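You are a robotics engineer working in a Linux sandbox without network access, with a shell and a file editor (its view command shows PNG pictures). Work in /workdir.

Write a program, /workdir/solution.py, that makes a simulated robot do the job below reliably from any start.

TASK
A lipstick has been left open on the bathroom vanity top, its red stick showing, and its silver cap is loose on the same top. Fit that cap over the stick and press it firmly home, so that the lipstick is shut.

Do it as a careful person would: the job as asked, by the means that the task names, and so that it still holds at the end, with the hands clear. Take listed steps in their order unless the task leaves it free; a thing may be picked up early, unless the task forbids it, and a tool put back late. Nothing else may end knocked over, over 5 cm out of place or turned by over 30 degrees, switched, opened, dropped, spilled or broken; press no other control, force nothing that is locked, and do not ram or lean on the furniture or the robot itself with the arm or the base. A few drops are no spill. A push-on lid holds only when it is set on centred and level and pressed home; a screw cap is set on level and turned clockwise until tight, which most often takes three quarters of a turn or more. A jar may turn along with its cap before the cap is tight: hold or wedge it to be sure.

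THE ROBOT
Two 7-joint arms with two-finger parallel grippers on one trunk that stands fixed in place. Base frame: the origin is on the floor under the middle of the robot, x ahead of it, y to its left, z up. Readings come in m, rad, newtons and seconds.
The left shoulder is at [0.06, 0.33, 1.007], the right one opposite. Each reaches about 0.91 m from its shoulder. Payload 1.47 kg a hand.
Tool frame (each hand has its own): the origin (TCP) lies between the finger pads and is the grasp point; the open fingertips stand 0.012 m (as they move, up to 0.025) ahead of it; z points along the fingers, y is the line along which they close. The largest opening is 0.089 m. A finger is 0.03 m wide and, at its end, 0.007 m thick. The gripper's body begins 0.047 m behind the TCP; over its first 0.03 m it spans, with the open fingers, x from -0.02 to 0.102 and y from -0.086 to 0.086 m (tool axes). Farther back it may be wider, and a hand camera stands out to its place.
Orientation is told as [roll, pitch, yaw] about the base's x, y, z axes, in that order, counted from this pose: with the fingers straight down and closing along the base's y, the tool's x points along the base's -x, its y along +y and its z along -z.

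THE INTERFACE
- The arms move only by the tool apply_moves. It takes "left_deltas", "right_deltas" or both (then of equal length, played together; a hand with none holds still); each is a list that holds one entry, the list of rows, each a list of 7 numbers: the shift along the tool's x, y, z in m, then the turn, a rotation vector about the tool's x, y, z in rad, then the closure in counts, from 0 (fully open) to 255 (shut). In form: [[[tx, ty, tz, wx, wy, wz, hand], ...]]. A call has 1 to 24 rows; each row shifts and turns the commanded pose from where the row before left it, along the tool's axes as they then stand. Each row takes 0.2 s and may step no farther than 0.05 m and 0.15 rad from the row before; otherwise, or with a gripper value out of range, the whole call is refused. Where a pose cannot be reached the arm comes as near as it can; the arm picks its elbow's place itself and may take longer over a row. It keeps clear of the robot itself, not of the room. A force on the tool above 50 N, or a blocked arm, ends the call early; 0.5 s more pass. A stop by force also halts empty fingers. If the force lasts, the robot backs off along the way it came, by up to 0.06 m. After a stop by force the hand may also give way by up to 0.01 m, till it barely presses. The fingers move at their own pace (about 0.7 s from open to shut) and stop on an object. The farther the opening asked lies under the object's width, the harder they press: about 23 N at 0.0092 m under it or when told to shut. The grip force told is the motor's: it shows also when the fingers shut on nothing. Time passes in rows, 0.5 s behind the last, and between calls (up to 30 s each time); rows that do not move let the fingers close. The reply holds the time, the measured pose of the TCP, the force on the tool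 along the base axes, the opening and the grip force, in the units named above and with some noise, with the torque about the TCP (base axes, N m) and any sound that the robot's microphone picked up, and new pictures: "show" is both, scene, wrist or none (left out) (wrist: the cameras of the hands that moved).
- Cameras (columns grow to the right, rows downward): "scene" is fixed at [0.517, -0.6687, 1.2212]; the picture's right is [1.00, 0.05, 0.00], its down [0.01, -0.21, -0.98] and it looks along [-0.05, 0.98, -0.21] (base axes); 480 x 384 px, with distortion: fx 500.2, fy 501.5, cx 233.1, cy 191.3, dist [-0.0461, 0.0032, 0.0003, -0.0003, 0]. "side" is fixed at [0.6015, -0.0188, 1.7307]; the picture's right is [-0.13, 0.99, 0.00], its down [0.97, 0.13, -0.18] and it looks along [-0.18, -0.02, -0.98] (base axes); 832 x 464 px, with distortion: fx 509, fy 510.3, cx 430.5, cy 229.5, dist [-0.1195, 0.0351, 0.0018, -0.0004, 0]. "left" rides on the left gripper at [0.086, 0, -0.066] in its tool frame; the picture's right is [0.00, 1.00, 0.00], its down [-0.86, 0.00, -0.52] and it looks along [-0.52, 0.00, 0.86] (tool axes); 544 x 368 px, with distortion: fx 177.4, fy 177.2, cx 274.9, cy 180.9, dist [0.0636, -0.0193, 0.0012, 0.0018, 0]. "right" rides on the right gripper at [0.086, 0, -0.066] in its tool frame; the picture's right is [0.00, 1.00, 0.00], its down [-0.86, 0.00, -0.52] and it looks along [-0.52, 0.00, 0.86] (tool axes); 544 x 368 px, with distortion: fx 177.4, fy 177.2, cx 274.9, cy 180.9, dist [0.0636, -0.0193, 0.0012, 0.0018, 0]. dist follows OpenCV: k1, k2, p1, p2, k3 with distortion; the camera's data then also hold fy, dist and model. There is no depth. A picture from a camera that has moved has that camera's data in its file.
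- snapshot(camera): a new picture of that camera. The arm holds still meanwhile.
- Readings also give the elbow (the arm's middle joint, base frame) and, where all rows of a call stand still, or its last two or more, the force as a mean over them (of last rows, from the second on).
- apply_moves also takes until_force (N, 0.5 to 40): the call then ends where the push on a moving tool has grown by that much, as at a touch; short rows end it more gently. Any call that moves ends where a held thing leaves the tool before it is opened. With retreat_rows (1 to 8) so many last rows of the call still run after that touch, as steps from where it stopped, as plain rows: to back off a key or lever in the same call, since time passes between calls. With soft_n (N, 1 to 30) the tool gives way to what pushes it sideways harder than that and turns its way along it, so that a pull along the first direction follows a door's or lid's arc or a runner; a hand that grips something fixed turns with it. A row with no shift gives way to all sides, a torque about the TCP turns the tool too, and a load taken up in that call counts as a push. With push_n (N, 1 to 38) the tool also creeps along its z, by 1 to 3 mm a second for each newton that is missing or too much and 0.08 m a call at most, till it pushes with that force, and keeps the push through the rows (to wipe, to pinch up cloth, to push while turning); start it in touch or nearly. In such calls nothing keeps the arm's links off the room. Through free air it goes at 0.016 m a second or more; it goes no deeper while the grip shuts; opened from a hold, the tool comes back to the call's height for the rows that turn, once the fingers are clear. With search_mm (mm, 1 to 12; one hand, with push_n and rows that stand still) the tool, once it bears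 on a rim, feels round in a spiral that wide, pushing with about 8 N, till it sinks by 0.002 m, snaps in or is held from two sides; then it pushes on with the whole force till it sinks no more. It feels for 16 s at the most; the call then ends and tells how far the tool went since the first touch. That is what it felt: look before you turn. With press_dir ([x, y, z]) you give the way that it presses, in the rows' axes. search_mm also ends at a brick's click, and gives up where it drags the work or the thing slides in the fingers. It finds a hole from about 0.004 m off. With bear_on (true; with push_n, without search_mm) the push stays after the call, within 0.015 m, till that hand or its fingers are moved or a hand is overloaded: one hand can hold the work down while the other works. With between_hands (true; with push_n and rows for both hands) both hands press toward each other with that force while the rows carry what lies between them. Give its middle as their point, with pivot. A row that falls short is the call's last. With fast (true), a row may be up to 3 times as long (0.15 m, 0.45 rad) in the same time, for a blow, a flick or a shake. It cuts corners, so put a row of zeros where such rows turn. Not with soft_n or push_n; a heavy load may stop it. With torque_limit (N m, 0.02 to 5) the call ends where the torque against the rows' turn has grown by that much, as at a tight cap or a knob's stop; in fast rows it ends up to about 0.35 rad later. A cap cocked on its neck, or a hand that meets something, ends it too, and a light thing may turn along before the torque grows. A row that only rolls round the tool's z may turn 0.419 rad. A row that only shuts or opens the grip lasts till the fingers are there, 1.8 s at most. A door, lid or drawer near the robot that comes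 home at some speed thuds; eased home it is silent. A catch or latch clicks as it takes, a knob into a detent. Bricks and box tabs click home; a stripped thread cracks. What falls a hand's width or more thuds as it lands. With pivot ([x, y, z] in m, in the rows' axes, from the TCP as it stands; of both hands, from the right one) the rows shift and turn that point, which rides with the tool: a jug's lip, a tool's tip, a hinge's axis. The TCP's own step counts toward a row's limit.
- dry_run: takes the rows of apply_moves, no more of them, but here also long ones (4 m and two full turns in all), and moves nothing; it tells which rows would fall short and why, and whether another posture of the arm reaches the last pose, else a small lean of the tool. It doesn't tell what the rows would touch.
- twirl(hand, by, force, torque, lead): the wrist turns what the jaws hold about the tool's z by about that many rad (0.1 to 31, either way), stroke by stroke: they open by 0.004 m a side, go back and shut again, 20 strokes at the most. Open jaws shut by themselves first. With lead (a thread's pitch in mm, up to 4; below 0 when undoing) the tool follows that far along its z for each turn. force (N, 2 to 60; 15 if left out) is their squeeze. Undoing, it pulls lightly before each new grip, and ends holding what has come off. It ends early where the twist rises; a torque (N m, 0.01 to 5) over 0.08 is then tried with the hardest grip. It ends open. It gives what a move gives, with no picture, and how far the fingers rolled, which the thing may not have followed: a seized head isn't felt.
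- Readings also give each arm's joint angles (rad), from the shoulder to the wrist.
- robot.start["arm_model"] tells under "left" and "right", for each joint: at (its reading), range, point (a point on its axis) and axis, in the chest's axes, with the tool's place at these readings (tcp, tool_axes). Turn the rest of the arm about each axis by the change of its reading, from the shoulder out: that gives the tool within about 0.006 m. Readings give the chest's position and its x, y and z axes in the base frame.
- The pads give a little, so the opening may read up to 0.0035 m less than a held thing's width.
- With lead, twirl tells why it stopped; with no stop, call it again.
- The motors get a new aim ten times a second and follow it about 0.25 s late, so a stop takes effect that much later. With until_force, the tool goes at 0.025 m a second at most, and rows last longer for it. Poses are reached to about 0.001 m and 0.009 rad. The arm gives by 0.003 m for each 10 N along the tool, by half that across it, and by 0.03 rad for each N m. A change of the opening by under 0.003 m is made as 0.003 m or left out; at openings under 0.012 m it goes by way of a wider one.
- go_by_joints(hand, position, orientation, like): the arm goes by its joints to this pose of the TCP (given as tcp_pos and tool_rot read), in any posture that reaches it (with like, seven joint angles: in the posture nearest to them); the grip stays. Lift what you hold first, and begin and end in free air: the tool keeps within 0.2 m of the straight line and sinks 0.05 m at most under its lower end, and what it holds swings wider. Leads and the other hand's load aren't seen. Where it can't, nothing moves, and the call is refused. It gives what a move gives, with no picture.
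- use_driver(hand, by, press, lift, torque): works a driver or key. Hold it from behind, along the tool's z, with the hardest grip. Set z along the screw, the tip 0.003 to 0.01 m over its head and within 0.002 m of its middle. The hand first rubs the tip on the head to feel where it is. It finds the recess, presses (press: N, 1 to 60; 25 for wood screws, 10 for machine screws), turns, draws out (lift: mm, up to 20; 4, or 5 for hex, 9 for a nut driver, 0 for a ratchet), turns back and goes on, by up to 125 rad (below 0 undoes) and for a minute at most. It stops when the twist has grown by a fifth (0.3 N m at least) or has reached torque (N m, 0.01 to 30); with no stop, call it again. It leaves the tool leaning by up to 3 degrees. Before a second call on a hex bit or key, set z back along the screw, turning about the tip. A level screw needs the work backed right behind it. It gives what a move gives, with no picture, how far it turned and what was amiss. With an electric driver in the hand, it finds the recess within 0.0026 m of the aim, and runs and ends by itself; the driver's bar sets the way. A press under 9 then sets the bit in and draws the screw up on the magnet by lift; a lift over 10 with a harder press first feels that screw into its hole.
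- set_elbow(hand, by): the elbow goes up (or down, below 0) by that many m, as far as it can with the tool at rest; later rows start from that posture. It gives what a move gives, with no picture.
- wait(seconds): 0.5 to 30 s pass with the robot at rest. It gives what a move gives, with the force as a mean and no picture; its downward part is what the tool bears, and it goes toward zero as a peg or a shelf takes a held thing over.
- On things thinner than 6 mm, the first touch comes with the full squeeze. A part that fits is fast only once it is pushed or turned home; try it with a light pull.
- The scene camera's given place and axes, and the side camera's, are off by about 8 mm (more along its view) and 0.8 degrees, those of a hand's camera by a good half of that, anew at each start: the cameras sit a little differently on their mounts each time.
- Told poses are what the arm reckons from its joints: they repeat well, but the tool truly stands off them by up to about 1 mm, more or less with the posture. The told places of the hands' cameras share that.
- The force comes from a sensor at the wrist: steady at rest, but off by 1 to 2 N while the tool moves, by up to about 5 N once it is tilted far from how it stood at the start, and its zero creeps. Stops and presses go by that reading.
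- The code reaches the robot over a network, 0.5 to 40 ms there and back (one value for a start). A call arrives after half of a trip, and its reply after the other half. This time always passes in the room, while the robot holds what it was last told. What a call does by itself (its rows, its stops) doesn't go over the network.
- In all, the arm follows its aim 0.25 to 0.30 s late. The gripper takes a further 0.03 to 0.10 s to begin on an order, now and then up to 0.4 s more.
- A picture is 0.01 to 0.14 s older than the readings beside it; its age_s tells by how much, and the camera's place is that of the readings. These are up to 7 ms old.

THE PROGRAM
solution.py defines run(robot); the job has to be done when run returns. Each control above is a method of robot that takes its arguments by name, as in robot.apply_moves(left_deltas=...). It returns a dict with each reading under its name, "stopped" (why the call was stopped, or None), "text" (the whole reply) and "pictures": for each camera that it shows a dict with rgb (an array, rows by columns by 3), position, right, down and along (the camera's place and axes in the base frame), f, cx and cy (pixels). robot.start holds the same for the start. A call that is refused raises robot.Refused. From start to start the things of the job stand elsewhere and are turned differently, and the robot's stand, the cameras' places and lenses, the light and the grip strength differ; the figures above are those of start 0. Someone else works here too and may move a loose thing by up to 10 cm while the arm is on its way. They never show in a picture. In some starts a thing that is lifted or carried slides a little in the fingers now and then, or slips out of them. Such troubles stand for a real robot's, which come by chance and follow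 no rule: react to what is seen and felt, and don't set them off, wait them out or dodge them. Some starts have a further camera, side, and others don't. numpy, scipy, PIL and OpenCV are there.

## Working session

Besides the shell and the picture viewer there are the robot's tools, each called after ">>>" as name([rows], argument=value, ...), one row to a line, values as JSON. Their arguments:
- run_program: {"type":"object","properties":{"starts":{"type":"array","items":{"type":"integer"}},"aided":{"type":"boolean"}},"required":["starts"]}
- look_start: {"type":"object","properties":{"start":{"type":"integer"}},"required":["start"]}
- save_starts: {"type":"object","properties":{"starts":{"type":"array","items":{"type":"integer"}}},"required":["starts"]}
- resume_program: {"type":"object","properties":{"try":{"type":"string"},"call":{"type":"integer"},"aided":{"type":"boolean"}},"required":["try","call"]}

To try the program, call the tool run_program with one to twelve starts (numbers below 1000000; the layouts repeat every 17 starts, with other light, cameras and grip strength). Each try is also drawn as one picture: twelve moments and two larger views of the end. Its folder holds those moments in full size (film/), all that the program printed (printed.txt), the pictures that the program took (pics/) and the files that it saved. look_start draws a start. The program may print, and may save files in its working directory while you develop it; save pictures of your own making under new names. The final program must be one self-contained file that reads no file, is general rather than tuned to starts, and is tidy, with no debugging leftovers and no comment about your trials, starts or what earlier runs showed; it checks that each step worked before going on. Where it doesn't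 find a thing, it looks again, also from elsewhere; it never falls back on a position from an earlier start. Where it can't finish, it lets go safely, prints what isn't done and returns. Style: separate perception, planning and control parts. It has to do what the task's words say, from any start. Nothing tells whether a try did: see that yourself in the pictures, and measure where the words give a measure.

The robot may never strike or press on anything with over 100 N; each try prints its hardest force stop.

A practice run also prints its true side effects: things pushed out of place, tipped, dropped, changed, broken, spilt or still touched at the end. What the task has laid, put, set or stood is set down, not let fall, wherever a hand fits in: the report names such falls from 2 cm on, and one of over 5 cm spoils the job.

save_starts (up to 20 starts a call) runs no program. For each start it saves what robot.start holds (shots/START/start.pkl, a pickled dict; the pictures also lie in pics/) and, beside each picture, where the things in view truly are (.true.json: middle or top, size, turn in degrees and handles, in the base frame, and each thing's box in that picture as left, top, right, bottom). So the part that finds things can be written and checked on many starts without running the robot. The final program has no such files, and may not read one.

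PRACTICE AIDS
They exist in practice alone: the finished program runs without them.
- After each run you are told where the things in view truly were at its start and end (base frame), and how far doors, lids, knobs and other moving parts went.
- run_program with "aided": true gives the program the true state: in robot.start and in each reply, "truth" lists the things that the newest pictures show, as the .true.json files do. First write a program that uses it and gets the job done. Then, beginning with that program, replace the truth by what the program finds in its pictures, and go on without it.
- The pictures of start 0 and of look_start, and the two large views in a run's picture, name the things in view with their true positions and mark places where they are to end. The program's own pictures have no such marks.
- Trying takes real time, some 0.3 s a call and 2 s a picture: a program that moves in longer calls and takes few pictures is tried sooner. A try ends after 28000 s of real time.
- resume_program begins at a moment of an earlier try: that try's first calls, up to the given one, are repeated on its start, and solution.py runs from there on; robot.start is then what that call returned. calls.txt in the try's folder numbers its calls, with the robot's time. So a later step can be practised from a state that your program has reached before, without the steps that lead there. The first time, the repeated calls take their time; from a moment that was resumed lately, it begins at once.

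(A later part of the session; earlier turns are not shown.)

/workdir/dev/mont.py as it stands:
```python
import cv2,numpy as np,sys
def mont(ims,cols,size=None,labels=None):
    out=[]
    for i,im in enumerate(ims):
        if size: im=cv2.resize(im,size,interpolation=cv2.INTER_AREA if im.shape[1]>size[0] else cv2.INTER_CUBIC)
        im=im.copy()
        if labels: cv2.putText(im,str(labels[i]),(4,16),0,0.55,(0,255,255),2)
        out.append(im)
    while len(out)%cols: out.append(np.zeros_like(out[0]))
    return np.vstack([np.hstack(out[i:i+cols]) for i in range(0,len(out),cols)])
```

View /workdir/view/a.png

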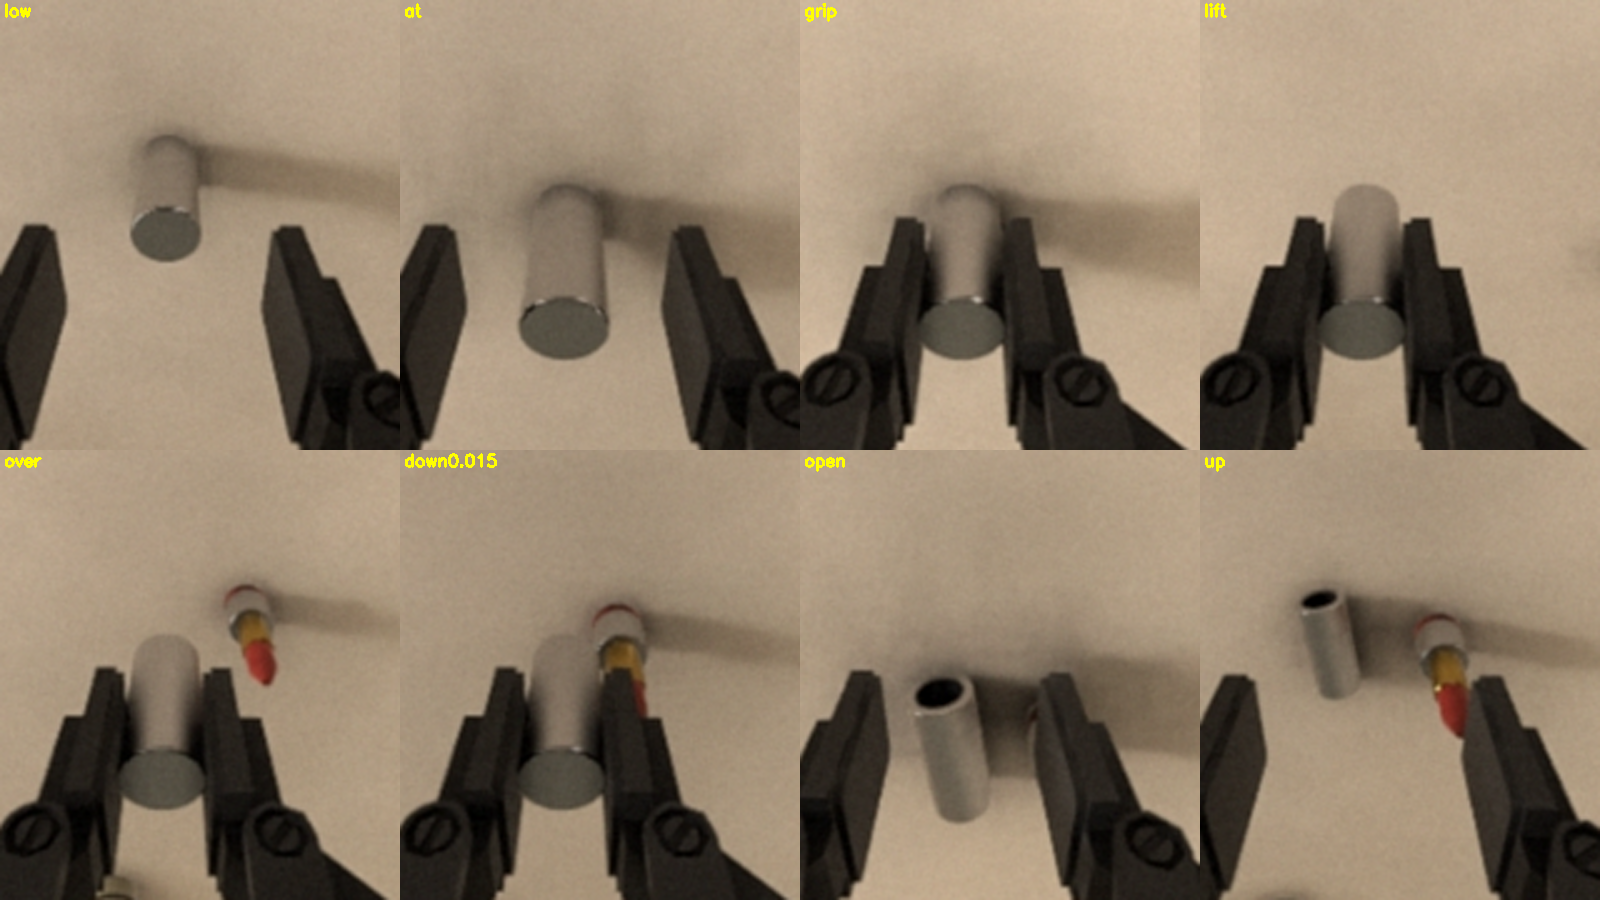

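```bash
cd /workdir; cat > dev/exp_base.py <<'E'
import numpy as np, pickle
from scipy.spatial.transform import Rotation as Rot
np.set_printoptions(precision=4,suppress=True,linewidth=200)
R0=np.diag([-1.,1,-1])
def toolR(rpy): return Rot.from_euler('xyz',rpy).as_matrix()@R0
def lean(az,th):
    return Rot.from_euler('z',az).as_matrix()@Rot.from_euler('y',-th).as_matrix()@np.diag([1.,-1,-1])
SH=np.array([0.06,-0.33,1.007])
def azim(p): return np.arctan2(p[1]-SH[1],p[0]-SH[0])
LOG=[]
class Arm:
    def __init__(s,robot,hand='right'):
        s.r=robot; s.h=hand; s.last=robot.start; s.grip=0; s.truth={}
        s.take(robot.start); s.cp,s.cR=s.p,s.R
    def take(s,rep):
        if s.h+'_tcp_pos' in rep: s.last=rep
        tr=rep.get('truth')
        if tr:
            for t in (tr['things'] if isinstance(tr,dict) else tr): s.truth[t['name']]=t
        return rep
    @property
    def p(s): return np.array(s.last[s.h+'_tcp_pos'])
    @property
    def R(s): return toolR(s.last[s.h+'_tool_rot'])
    def show(s,tag):
        l=s.last;h=s.h
        extra=[x for x in l['text'].split('\n') if not x.startswith(('left_','right_','chest','t:','right joints'))]
        print(tag,'t',l['t'],'p',s.p,'e',((s.p-s.cp)*1000).round(1),'er',(1000*Rot.from_matrix(s.R@s.cR.T).as_rotvec()).round(),'F',l[h+'_contact_force'],'T',l[h+'_torque'],'op',l[h+'_opening'],'gf',l[h+'_gripper_force'],extra)
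    def rows(s,p,R,step=0.04,turn=0.13,n=None):
        p0,Ra=s.cp,s.cR
        w=Rot.from_matrix(Ra.T@R).as_rotvec()
        n=n or max(1,int(np.ceil(max(np.linalg.norm(p-p0)/step,np.linalg.norm(w)/turn))))
        out=[];Rk=Ra
        for k in range(n):
            out.append([*(Rk.T@(p-p0)/n),*(w/n),s.grip]); Rk=Rk@Rot.from_rotvec(w/n).as_matrix()
        return [[float(x) for x in r] for r in out]
    def play(s,rows,**kw):
        for i in range(0,len(rows),24):
            rep=s.take(s.r.apply_moves(**{s.h+'_deltas':[rows[i:i+24]]},**kw))
            for r in rows[i:i+24]:
                s.cp=s.cp+s.cR@np.array(r[:3]); s.cR=s.cR@Rot.from_rotvec(r[3:6]).as_matrix()
            if rep['stopped'] or 'commanded pose is now' in rep['text']:
                s.cp,s.cR=s.p,s.R; break
        return rep
    def goto(s,p,R=None,step=0.04,n=None,still=0,**kw):
        return s.play(s.rows(np.array(p,float),s.cR if R is None else R,step,n=n)+[[0,0,0,0,0,0,s.grip]]*still,**kw)
    def setgrip(s,g,**kw):
        s.grip=g; return s.play([[0,0,0,0,0,0,g]],**kw)
    def snap(s,tag,cam=None):
        rep=s.take(s.r.snapshot(camera=cam or s.h))
        c=cam or s.h
        LOG.append(dict(tag=tag,cam=c,pic=rep['pictures'][c],p=s.p,R=s.R,op=s.last[s.h+'_opening'],truth=dict(s.truth)))
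        return rep
    def tr(s):
        print('      ',*[(n[-3:],s.truth[n]['centre'],s.truth[n]['tilt'],s.truth[n]['foot_top_z']) for n in ('lipstick','lipstick cap') if n in s.truth])
    def pos(s,n): return np.array(s.truth[n]['centre'])
def dump(): pickle.dump(LOG,open('log.pkl','wb'))
E
cat dev/exp_base.py - > solution.py <<'E'
def run(robot):
    l=Arm(robot,'left'); l.goto([0.27,0.27,1.2]); l.show('left')
    a=Arm(robot); a.tr()
    cap=a.pos('lipstick cap'); lip=a.pos('lipstick')
    Z=0.86; th=np.radians(35); G=0.040
    try:
        a.goto([0.48,-0.15,1.12],Rot.from_euler('z',-1.2).as_matrix()@R0); a.show('out')
        a.goto([0.50,-0.10,1.08],lean(0.45,0)); a.show('turned'); a.snap('survey'); print(a.last['right_joint angles'],a.last['right_elbow'])
        R=lean(azim(cap),th)
        a.grip=100
        a.goto([cap[0],cap[1],Z+0.12],R,still=1); a.show('above'); a.snap('above')
        a.goto([cap[0],cap[1],Z+0.075],R,still=1); a.show('low'); a.snap('low')
        a.goto([cap[0],cap[1],Z+G],R,still=1); a.show('at'); a.snap('at')
        a.setgrip(255); a.show('grip'); a.snap('grip'); a.snap('grip','scene'); a.tr(); print(a.last['right_joint angles'],a.last['right_elbow'])
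        off=a.R.T@(np.array([cap[0],cap[1],Z])-a.p); print('off',off)
        a.goto([cap[0],cap[1],Z+G+0.085],R,still=1); a.show('lift'); a.snap('lift'); a.tr()
        R=lean(azim(lip),th); m=lambda h:np.array([lip[0],lip[1],Z+h])-R@off
        a.goto(m(0.085)-0.04*np.array([np.cos(azim(lip)),np.sin(azim(lip)),0]),R,still=1); a.show('before'); a.snap('before'); a.tr()
        a.goto(m(0.075),R,still=1); a.show('over'); a.snap('over'); a.snap('over','scene'); a.tr(); print(a.last['right_joint angles'],a.last['right_elbow'])
        for h in (0.06,0.05,0.04,0.035,0.03,0.025,0.02,0.015):
            r=a.goto(m(h),R,until_force=3); a.show(f'down{h}'); a.snap(f'down{h}'); a.tr()
            if r['stopped']: break
        print(a.last['text']); a.snap('touch','scene')
        for k in range(10):
            a.goto(a.cp-[0,0,0.0015],R,still=2); a.show(f'push{k}'); a.snap(f'push{k}'); a.tr()
            if a.last['right_contact_force'][2]>36: break
        a.snap('pushed','scene')
        a.goto(a.p+[0,0,0.0],R,still=1); a.show('eased')
        a.setgrip(100); a.show('open'); a.snap('open')
        a.goto(a.p+[0,0,0.06]); a.snap('up'); a.snap('up','scene'); a.tr()
    finally: dump()
E
```

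```text
(no output)
```

>>> run_program(starts=[0], aided=true)

```text
start 0: the program ran to its end; ended at 34 s after 54 calls; force stops 0; side effects: none; picture: runs/003_start0/film.png
truly, at the start (base frame, m): lipstick middle [0.668, 0.058, 0.893], turned -74.0 degrees; vanity light switch middle [0.706, 0.233, 1.196], turned to -0.0 degrees (shut 0.0, open 44.0); lipstick cap middle [0.58, -0.09, 0.883], turned -90.0 degrees; exhaust fan switch middle [0.754, 0.233, 1.196], turned to -0.0 degrees (shut 0.0, open 44.0)
truly, at the end (base frame, m): lipstick middle [0.663, 0.054, 0.893], turned -73.0 degrees; lipstick cap middle [0.663, 0.054, 0.911], turned -74.0 degrees; vanity light switch middle [0.706, 0.233, 1.196], turned to -0.0 degrees (shut 0.0, open 44.0); exhaust fan switch middle [0.754, 0.233, 1.196], turned to -0.0 degrees (shut 0.0, open 44.0); hand soap bottle middle [0.932, -0.03, 0.934], turned 145.0 degrees; left vanity drawer middle [0.626, 0.096, 0.706], slid to 0.0 (shut 0.0, open 0.328)
truly, parts that move: vanity light switch turns from 0 (shut) to 44 (open) degrees: -0 at the start, -0 to -0 on the way, -0 at the end; exhaust fan switch turns from 0 (shut) to 44 (open) degrees: -0 at the start, -0 to -0 on the way, -0 at the end; left tip-out tray turns from 0 (shut) to 40 (open) degrees: -0 at the start, -0 to -0 on the way, -0 at the end; left vanity drawer slides from 0 (shut) to 328 (open) mm: 0 at the start, 0 to 0 on the way, 0 at the end; basin stopper slides from 0 (shut) to 15 (open) mm: 0 at the start, 0 to 0 on the way, 0 at the end
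-0.4 -0.4  3. ] er [ 4. -1. -2.] F [1.0, 0.3, 3.2] T [0.12, -0.1, 0.0] op 0.0206 gf 22.3 []
       ('ick', [0.667, 0.058, 0.893], 1, [0.86, 0.926]) ('cap', [0.667, 0.057, 0.93], 4, [0.906, 0.955])
push2 t 23.2 p [0.6696 0.0584 0.9444] e [ 0.  -0.2  4.3] er [ 6. -3. -2.] F [0.5, 0.0, 5.5] T [0.1, -0.06, 0.0] op 0.0206 gf 22.6 []
       ('ick', [0.668, 0.058, 0.893], 0, [0.86, 0.926]) ('cap', [0.668, 0.057, 0.93], 4, [0.906, 0.954])
push3 t 24.4 p [0.6697 0.0586 0.9444] e [0.1 0.  5.8] er [ 6. -3. -2.] F [0.0, -1.0, 6.7] T [0.07, -0.03, 0.01] op 0.0206 gf 22.6 []
       ('ick', [0.668, 0.058, 0.893], 0, [0.86, 0.926]) ('cap', [0.668, 0.057, 0.93], 4, [0.906, 0.954])
push4 t 25.5 p [0.6697 0.0585 0.9443] e [ 0.1 -0.1  7.2] er [ 7. -4. -2.] F [0.8, 0.3, 6.6] T [0.12, -0.1, 0.0] op 0.0206 gf 23.2 []
       ('ick', [0.668, 0.058, 0.893], 0, [0.86, 0.926]) ('cap', [0.668, 0.057, 0.93], 4, [0.906, 0.954])
push5 t 26.7 p [0.6691 0.0576 0.936 ] e [-0.5 -1.   0.4] er [ 0.  5. -3.] F [0.0, -0.7, 0.6] T [0.08, 0.02, 0.03] op 0.0206 gf 23.3 []
       ('ick', [0.665, 0.056, 0.893], 1, [0.86, 0.926]) ('cap', [0.668, 0.056, 0.921], 5, [0.897, 0.946])
push6 t 27.8 p [0.6688 0.0577 0.9336] e [-0.8 -0.9 -0.5] er [ 0.  5. -3.] F [-0.2, -0.7, 0.2] T [0.09, -0.03, 0.02] op 0.0206 gf 22.4 []
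       ('ick', [0.665, 0.056, 0.893], 0, [0.86, 0.926]) ('cap', [0.667, 0.056, 0.919], 5, [0.895, 0.944])
push7 t 29.0 p [0.6688 0.0577 0.9327] e [-0.8 -0.9  0.1] er [ 0.  5. -3.] F [-0.2, -0.2, 0.6] T [0.01, -0.01, -0.02] op 0.0206 gf 22.9 []
       ('ick', [0.665, 0.056, 0.893], 0, [0.86, 0.926]) ('cap', [0.667, 0.056, 0.918], 5, [0.894, 0.943])
push8 t 30.1 p [0.6688 0.0576 0.9306] e [-0.8 -1.  -0.5] er [ 0.  5. -3.] F [-0.1, -0.3, 0.4] T [0.02, -0.01, -0.01] op 0.0206 gf 22.7 []
       ('ick', [0.665, 0.056, 0.893], 1, [0.86, 0.926]) ('cap', [0.667, 0.056, 0.916], 5, [0.892, 0.941])
push9 t 31.2 p [0.6688 0.0577 0.9296] e [-0.8 -0.9 -0. ] er [ 0.  5. -3.] F [0.2, -0.6, -0.2] T [0.09, -0.03, 0.03] op 0.0206 gf 23.1 []
       ('ick', [0.664, 0.055, 0.893], 0, [0.86, 0.926]) ('cap', [0.666, 0.056, 0.917], 6, [0.892, 0.942])
eased t 32.2 p [0.6676 0.0567 0.9292] e [-1.2 -1.  -0.4] er [ 0.  5. -3.] F [0.2, -0.8, 0.0] T [0.12, 0.0, 0.05] op 0.0206 gf 22.8 []
open t 33.3 p [0.6676 0.0566 0.9292] e [-1.2 -1.1 -0.4] er [ 0.  5. -3.] F [0.1, -0.8, 0.0] T [0.12, -0.01, 0.05] op 0.0536 gf 0.0 []
       ('ick', [0.663, 0.054, 0.893], 0, [0.86, 0.926]) ('cap', [0.663, 0.054, 0.911], 0, [0.888, 0.935])
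```

```bash
cd /workdir; d=$(ls -d runs/* | tail -1); grep -v -E "^(left_|chest|right_|t:)" $d/printed.txt | cut -c1-380
```

```text
left t 1.6 p [0.2697 0.2702 1.1998] e [-0.3  0.2 -0.2] er [-1.  0. -1.] F [0.2, 0.1, -0.1] T [-0.01, 0.01, 0.0] op 0.0889 gf 0.1 ["left joints allow a turn about the tool's z of: [1.92, -6.283]"]
       ('ick', [0.668, 0.058, 0.893], 0, [0.86, 0.926]) ('cap', [0.58, -0.09, 0.883], 0, [0.86, 0.907])
out t 4.2 p [ 0.4805 -0.15    1.1193] e [ 0.5 -0.  -0.7] er [-1.  4. -1.] F [0.0, -0.1, 0.1] T [0.01, 0.02, 0.0] op 0.0889 gf 0.1 []
turned t 7.2 p [ 0.5006 -0.0993  1.0806] e [0.6 0.7 0.6] er [-4. -4.  2.] F [0.1, 0.3, 0.0] T [-0.04, 0.01, 0.0] op 0.0889 gf 0.1 []
[0.888, 0.068, -0.421, 1.642, 0.023, 1.435, 0.012] [0.1201, -0.2909, 1.296]
above t 8.9 p [ 0.5805 -0.0901  0.9804] e [ 0.5 -0.1  0.4] er [-1.  2. -1.] F [-0.1, -0.4, 0.4] T [0.06, -0.01, 0.0] op 0.0539 gf 0.1 []
low t 10.1 p [ 0.5805 -0.09    0.9352] e [ 0.5 -0.   0.2] er [ 0. -0. -2.] F [-0.3, -0.5, 0.1] T [0.08, -0.06, 0.01] op 0.0539 gf 0.0 []
at t 11.0 p [ 0.5801 -0.0902  0.9001] e [ 0.1 -0.2  0.1] er [ 0. -0. -2.] F [-0.1, -0.5, 0.1] T [0.07, -0.03, 0.01] op 0.0539 gf 0.2 []
grip t 12.2 p [ 0.5801 -0.0902  0.8999] e [ 0.1 -0.2 -0.1] er [ 0. -0. -2.] F [-0.2, -0.4, 0.1] T [0.05, -0.05, 0.0] op 0.0206 gf 23.3 []
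       ('ick', [0.668, 0.058, 0.893], 0, [0.86, 0.926]) ('cap', [0.58, -0.091, 0.884], 0, [0.86, 0.907])
[0.822, 0.188, -0.34, 2.311, 0.405, 0.047, -0.323] [0.1431, -0.2661, 1.2858]
off [-0.0229 -0.0002  0.0327]
lift t 13.5 p [ 0.5806 -0.0899  0.9857] e [0.6 0.1 0.7] er [-1.  2. -1.] F [-0.1, -0.7, 0.4] T [0.1, -0.01, 0.03] op 0.0206 gf 22.4 []
       ('ick', [0.668, 0.058, 0.893], 0, [0.86, 0.926]) ('cap', [0.581, -0.09, 0.969], 0, [0.946, 0.993])
before t 15.2 p [0.6348 0.0367 0.9847] e [ 0.4  0.4 -0.2] er [-2.  1. -3.] F [0.0, -0.5, 0.4] T [0.06, 0.01, 0.01] op 0.0206 gf 23.5 []
       ('ick', [0.668, 0.058, 0.893], 0, [0.86, 0.926]) ('cap', [0.635, 0.036, 0.968], 0, [0.945, 0.992])
over t 16.4 p [0.669  0.0578 0.9752] e [ 0.9 -0.   0.3] er [-2.  1. -3.] F [-0.1, -0.5, 0.2] T [0.07, -0.02, 0.0] op 0.0206 gf 22.5 []
       ('ick', [0.668, 0.058, 0.893], 0, [0.86, 0.926]) ('cap', [0.667, 0.056, 0.961], 5, [0.936, 0.985])
[0.85, 0.513, -0.333, 1.606, 0.318, 0.452, -0.202] [0.196, -0.2009, 1.2382]
down0.06 t 17.5 p [0.6688 0.0579 0.9602] e [0.7 0.1 0.3] er [-2.  1. -3.] F [-0.3, -1.0, 0.5] T [0.11, -0.02, 0.04] op 0.0206 gf 23.1 []
       ('ick', [0.668, 0.058, 0.893], 0, [0.86, 0.926]) ('cap', [0.667, 0.056, 0.946], 5, [0.921, 0.97])
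down0.05 t 18.5 p [0.6688 0.0581 0.9501] e [0.7 0.3 0.2] er [-2.  1. -3.] F [0.1, -0.5, 0.4] T [0.08, 0.01, 0.02] op 0.0206 gf 23.3 []
       ('ick', [0.667, 0.057, 0.893], 1, [0.86, 0.927]) ('cap', [0.667, 0.057, 0.936], 5, [0.911, 0.96])
down0.04 t 19.8 p [0.6696 0.0586 0.9446] e [0. 0. 0.] er [0. 0. 0.] F [-0.2, -0.8, 0.9] T [0.11, -0.07, 0.02] op 0.0206 gf 23.4 ["stopped in row 1 (right hand): the force on the tool changed by as much as was asked; the commanded pose now lies on the row's line, as far along as the tool got"]
       ('ick', [0.668, 0.058, 0.893], 0, [0.86, 0.926]) ('cap', [0.668, 0.057, 0.93], 4, [0.906, 0.955])
right joints allow a turn about the tool's z of: [3.665, -3.665]
stopped in row 1 (right hand): the force on the tool changed by as much as was asked; the commanded pose now lies on the row's line, as far along as the tool got
push0 t 20.9 p [0.6694 0.0586 0.9447] e [-0.2  0.   1.6] er [ 2.  1. -3.] F [0.7, -0.3, 2.7] T [0.08, -0.09, 0.0] op 0.0206 gf 23.1 []
       ('ick', [0.668, 0.058, 0.893], 0, [0.86, 0.926]) ('cap', [0.668, 0.057, 0.93], 5, [0.906, 0.955])
push1 t 22.1 p [0.6692 0.0582 0.9446] e [-0.4 -0.4  3. ] er [ 4. -1. -2.] F [1.0, 0.3, 3.2] T [0.12, -0.1, 0.0] op 0.0206 gf 22.3 []
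       ('ick', [0.667, 0.058, 0.893], 1, [0.86, 0.926]) ('cap', [0.667, 0.057, 0.93], 4, [0.906, 0.955])
push2 t 23.2 p [0.6696 0.0584 0.9444] e [ 0.  -0.2  4.3] er [ 6. -3. -2.] F [0.5, 0.0, 5.5] T [0.1, -0.06, 0.0] op 0.0206 gf 22.6 []
       ('ick', [0.668, 0.058, 0.893], 0, [0.86, 0.926]) ('cap', [0.668, 0.057, 0.93], 4, [0.906, 0.954])
push3 t 24.4 p [0.6697 0.0586 0.9444] e [0.1 0.  5.8] er [ 6. -3. -2.] F [0.0, -1.0, 6.7] T [0.07, -0.03, 0.01] op 0.0206 gf 22.6 []
       ('ick', [0.668, 0.058, 0.893], 0, [0.86, 0.926]) ('cap', [0.668, 0.057, 0.93], 4, [0.906, 0.954])
push4 t 25.5 p [0.6697 0.0585 0.9443] e [ 0.1 -0.1  7.2] er [ 7. -4. -2.] F [0.8, 0.3, 6.6] T [0.12, -0.1, 0.0] op 0.0206 gf 23.2 []
       ('ick', [0.668, 0.058, 0.893], 0, [0.86, 0.926]) ('cap', [0.668, 0.057, 0.93], 4, [0.906, 0.954])
push5 t 26.7 p [0.6691 0.0576 0.936 ] e [-0.5 -1.   0.4] er [ 0.  5. -3.] F [0.0, -0.7, 0.6] T [0.08, 0.02, 0.03] op 0.0206 gf 23.3 []
       ('ick', [0.665, 0.056, 0.893], 1, [0.86, 0.926]) ('cap', [0.668, 0.056, 0.921], 5, [0.897, 0.946])
push6 t 27.8 p [0.6688 0.0577 0.9336] e [-0.8 -0.9 -0.5] er [ 0.  5. -3.] F [-0.2, -0.7, 0.2] T [0.09, -0.03, 0.02] op 0.0206 gf 22.4 []
       ('ick', [0.665, 0.056, 0.893], 0, [0.86, 0.926]) ('cap', [0.667, 0.056, 0.919], 5, [0.895, 0.944])
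push7 t 29.0 p [0.6688 0.0577 0.9327] e [-0.8 -0.9  0.1] er [ 0.  5. -3.] F [-0.2, -0.2, 0.6] T [0.01, -0.01, -0.02] op 0.0206 gf 22.9 []
       ('ick', [0.665, 0.056, 0.893], 0, [0.86, 0.926]) ('cap', [0.667, 0.056, 0.918], 5, [0.894, 0.943])
push8 t 30.1 p [0.6688 0.0576 0.9306] e [-0.8 -1.  -0.5] er [ 0.  5. -3.] F [-0.1, -0.3, 0.4] T [0.02, -0.01, -0.01] op 0.0206 gf 22.7 []
       ('ick', [0.665, 0.056, 0.893], 1, [0.86, 0.926]) ('cap', [0.667, 0.056, 0.916], 5, [0.892, 0.941])
push9 t 31.2 p [0.6688 0.0577 0.9296] e [-0.8 -0.9 -0. ] er [ 0.  5. -3.] F [0.2, -0.6, -0.2] T [0.09, -0.03, 0.03] op 0.0206 gf 23.1 []
       ('ick', [0.664, 0.055, 0.893], 0, [0.86, 0.926]) ('cap', [0.666, 0.056, 0.917], 6, [0.892, 0.942])
eased t 32.2 p [0.6676 0.0567 0.9292] e [-1.2 -1.  -0.4] er [ 0.  5. -3.] F [0.2, -0.8, 0.0] T [0.12, 0.0, 0.05] op 0.0206 gf 22.8 []
open t 33.3 p [0.6676 0.0566 0.9292] e [-1.2 -1.1 -0.4] er [ 0.  5. -3.] F [0.1, -0.8, 0.0] T [0.12, -0.01, 0.05] op 0.0536 gf 0.0 []
       ('ick', [0.663, 0.054, 0.893], 0, [0.86, 0.926]) ('cap', [0.663, 0.054, 0.911], 0, [0.888, 0.935])
```

```bash
cd /workdir/dev; cat > crop.py <<'E'
import pickle,cv2,numpy as np,sys,glob
from mont import *
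d=glob.glob(f'../runs/{sys.argv[1]}*')[0]
L=pickle.load(open(d+'/log.pkl','rb'))
sel=[l for l in L if l['cam']!='scene' and l['tag'] in sys.argv[2].split(',')]
ims=[cv2.resize(l['pic']['rgb'][110:290,205:345,::-1],None,fx=2.2,fy=2.2,interpolation=cv2.INTER_CUBIC) for l in sel]
cv2.imwrite('../view/a.png',mont(ims,5,None,[l['tag'] for l in sel]))
E
python3 crop.py 003 above,low,at,grip,lift,before,over,down0.05,push9,up
```

```text
(no output)
```

View /workdir/view/a.png

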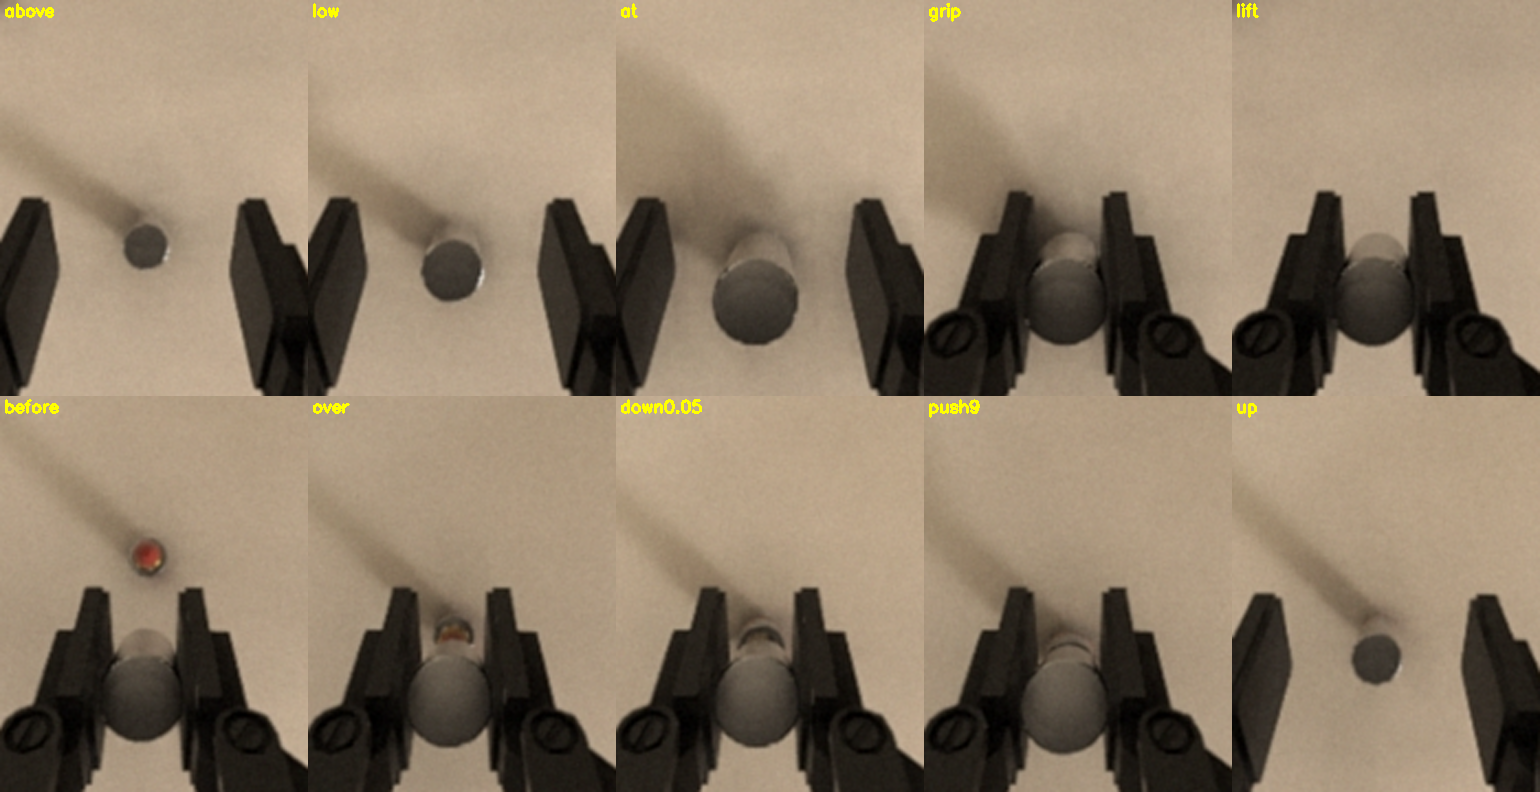

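View /workdir/runs/003_start0/film.png

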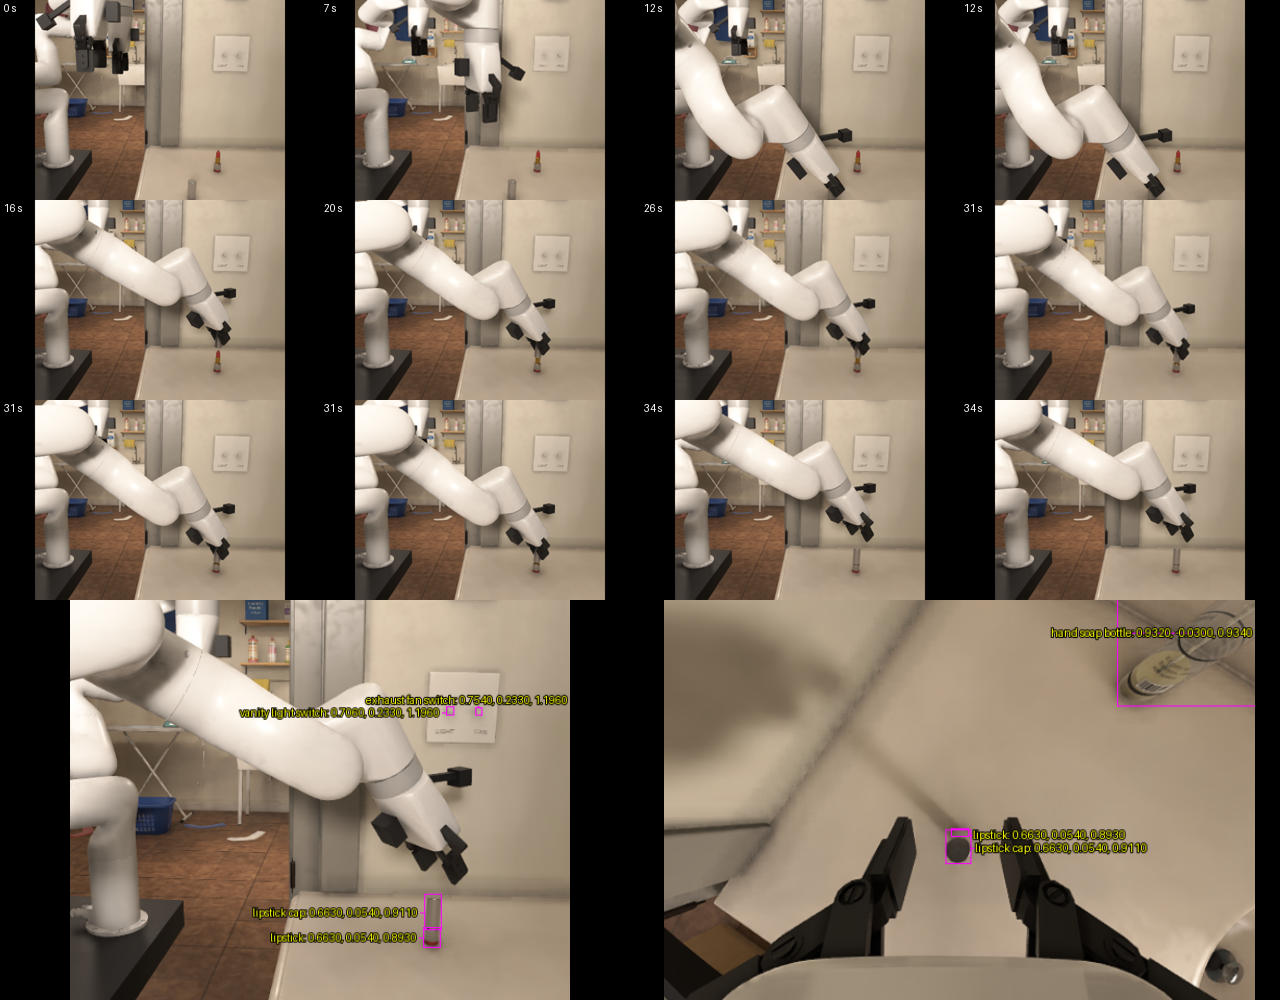

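```bash
cd /workdir; cat dev/exp_base.py - > solution.py <<'E'
CAM=np.array([0.086,0,-0.066])
def run(robot):
    l=Arm(robot,'left'); l.goto([0.27,0.27,1.2])
    a=Arm(robot); Z=0.86; th=np.radians(30); G=0.040
    C=lambda:a.pos('lipstick cap'); Lp=lambda:a.pos('lipstick')
    state={}
    def snap(tag,cam=None):
        a.snap(tag,cam)
        for n in ('lipstick','lipstick cap'):
            c=a.pos(n)
            if n=='lipstick cap' and a.grip==255: c=a.R.T@(c-a.p)
            key=(n,a.grip==255 and n!='lipstick'); t=a.truth[n]['tilt']
            if key in state and (np.linalg.norm(c-state[key][0])>0.0018 or abs(t-state[key][1])>1.5): print('CHANGE',tag,a.last['t'],key,((c-state[key][0])*1000).round(1),state[key][1],'->',t,'op',a.last['right_opening']); state[key]=(c,t)
            state.setdefault(key,(c,t))
    try:
        a.goto([0.48,-0.15,1.12],Rot.from_euler('z',-1.2).as_matrix()@R0)
        a.goto([0.55,-0.08,1.10],lean(0.45,np.radians(15)),still=1); snap('survey')
        a.goto([0.55,0.0,1.07],lean(0.55,np.radians(20)),still=1); snap('survey2')
        for k,(dy,t,off,h) in enumerate([(0,15,-0.05,0.11),(-0.8,15,-0.04,0.11),(0.8,15,-0.04,0.11),(0.3,45,-0.03,0.10),(0,30,-0.01,0.10)]):
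            lip=Lp(); az=azim(lip)+dy; u=np.array([np.cos(az),np.sin(az),0])
            a.goto(np.array([lip[0],lip[1],Z+h])+off*u,lean(az,np.radians(t)),still=1); 
            if 'reach' in a.last['text']: a.show('cal')
            snap(f'cal{k}')
        for attempt in range(3):
            a.grip=100
            for it in range(3):
                cap=C(); R=lean(azim(cap),th)
                a.goto([cap[0],cap[1],Z+0.11],R,still=1); snap('above')
                if np.linalg.norm(C()-cap)>0.003: continue
                a.goto([cap[0],cap[1],Z+0.075],R,still=1); snap('low')
                if np.linalg.norm(C()-cap)<0.003: break
            if a.truth['lipstick cap']['tilt']>10: print('LYING'); return
            a.goto([cap[0],cap[1],Z+G],R,still=1); snap('at')
            a.setgrip(255); state.pop(('lipstick cap',True),None); snap('grip'); print('grip force',a.last['right_gripper_force'])
            off=a.R.T@(np.array([cap[0],cap[1],Z])-a.p); off[1]=0
            a.goto([cap[0],cap[1],Z+G+0.085],R,still=1); snap('lift')
            for it in range(3):
                lip=Lp(); R=lean(azim(lip),th); m=lambda h:np.array([lip[0],lip[1],Z+h])-R@off
                a.goto(m(0.08)-0.04*np.array([np.cos(azim(lip)),np.sin(azim(lip)),0]),R,still=1); snap('before')
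                if np.linalg.norm(Lp()-lip)>0.003: continue
                a.goto(m(0.075),R,still=1); snap('over')
                if np.linalg.norm(Lp()-lip)<0.003: break
            if a.last['right_opening']<0.01: print('LOST'); a.tr(); a.setgrip(0); a.goto(a.cp+[0,0,.03]); snap('lost'); continue
            if a.truth['lipstick cap']['tilt']<2: break
            print('SETDOWN')
            R=lean(azim(cap),th)
            a.goto([cap[0],cap[1],Z+G+0.08],R); snap('back')
            a.goto([cap[0],cap[1],Z+G+0.02],R); snap('back2')
            a.goto([cap[0],cap[1],Z+G-0.01],R,until_force=3); snap('set'); a.show('set'); a.tr()
            a.setgrip(100); snap('released'); a.tr()
        r=a.goto(m(0.05),R,until_force=3); snap('in')
        if not r['stopped']: r=a.goto(m(0.015),R,until_force=3)
        print('touch at mouth height',(a.p+a.R@off)[2]-Z); snap('touch'); a.tr()
        for k in range(16):
            a.goto(a.cp-[0,0,0.0015],R,still=2); F=a.last['right_mean force']
            print(f'  {k} h={((a.p+a.R@off)-[lip[0],lip[1],Z])*1000} F={F}',[x for x in a.last['text'].split('\n') if not x.startswith(('left_','right_','chest','t:','right joints'))])
            if F[2]>37: break
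        snap('pushed'); a.tr()
        a.goto(a.cp+[0,0,(a.p-a.cp)[2]],R,still=1)
        a.setgrip(100); snap('open')
        a.goto(a.p+[0,0,0.06]); snap('up'); a.tr()
        lip=Lp(); az=azim(lip); u=np.array([np.cos(az),np.sin(az),0])
        a.goto(np.array([lip[0],lip[1],Z+0.10])-0.11*u,lean(az,np.radians(35)),still=1); snap('end')
    finally: dump()
E
```

```text
(no output)
```

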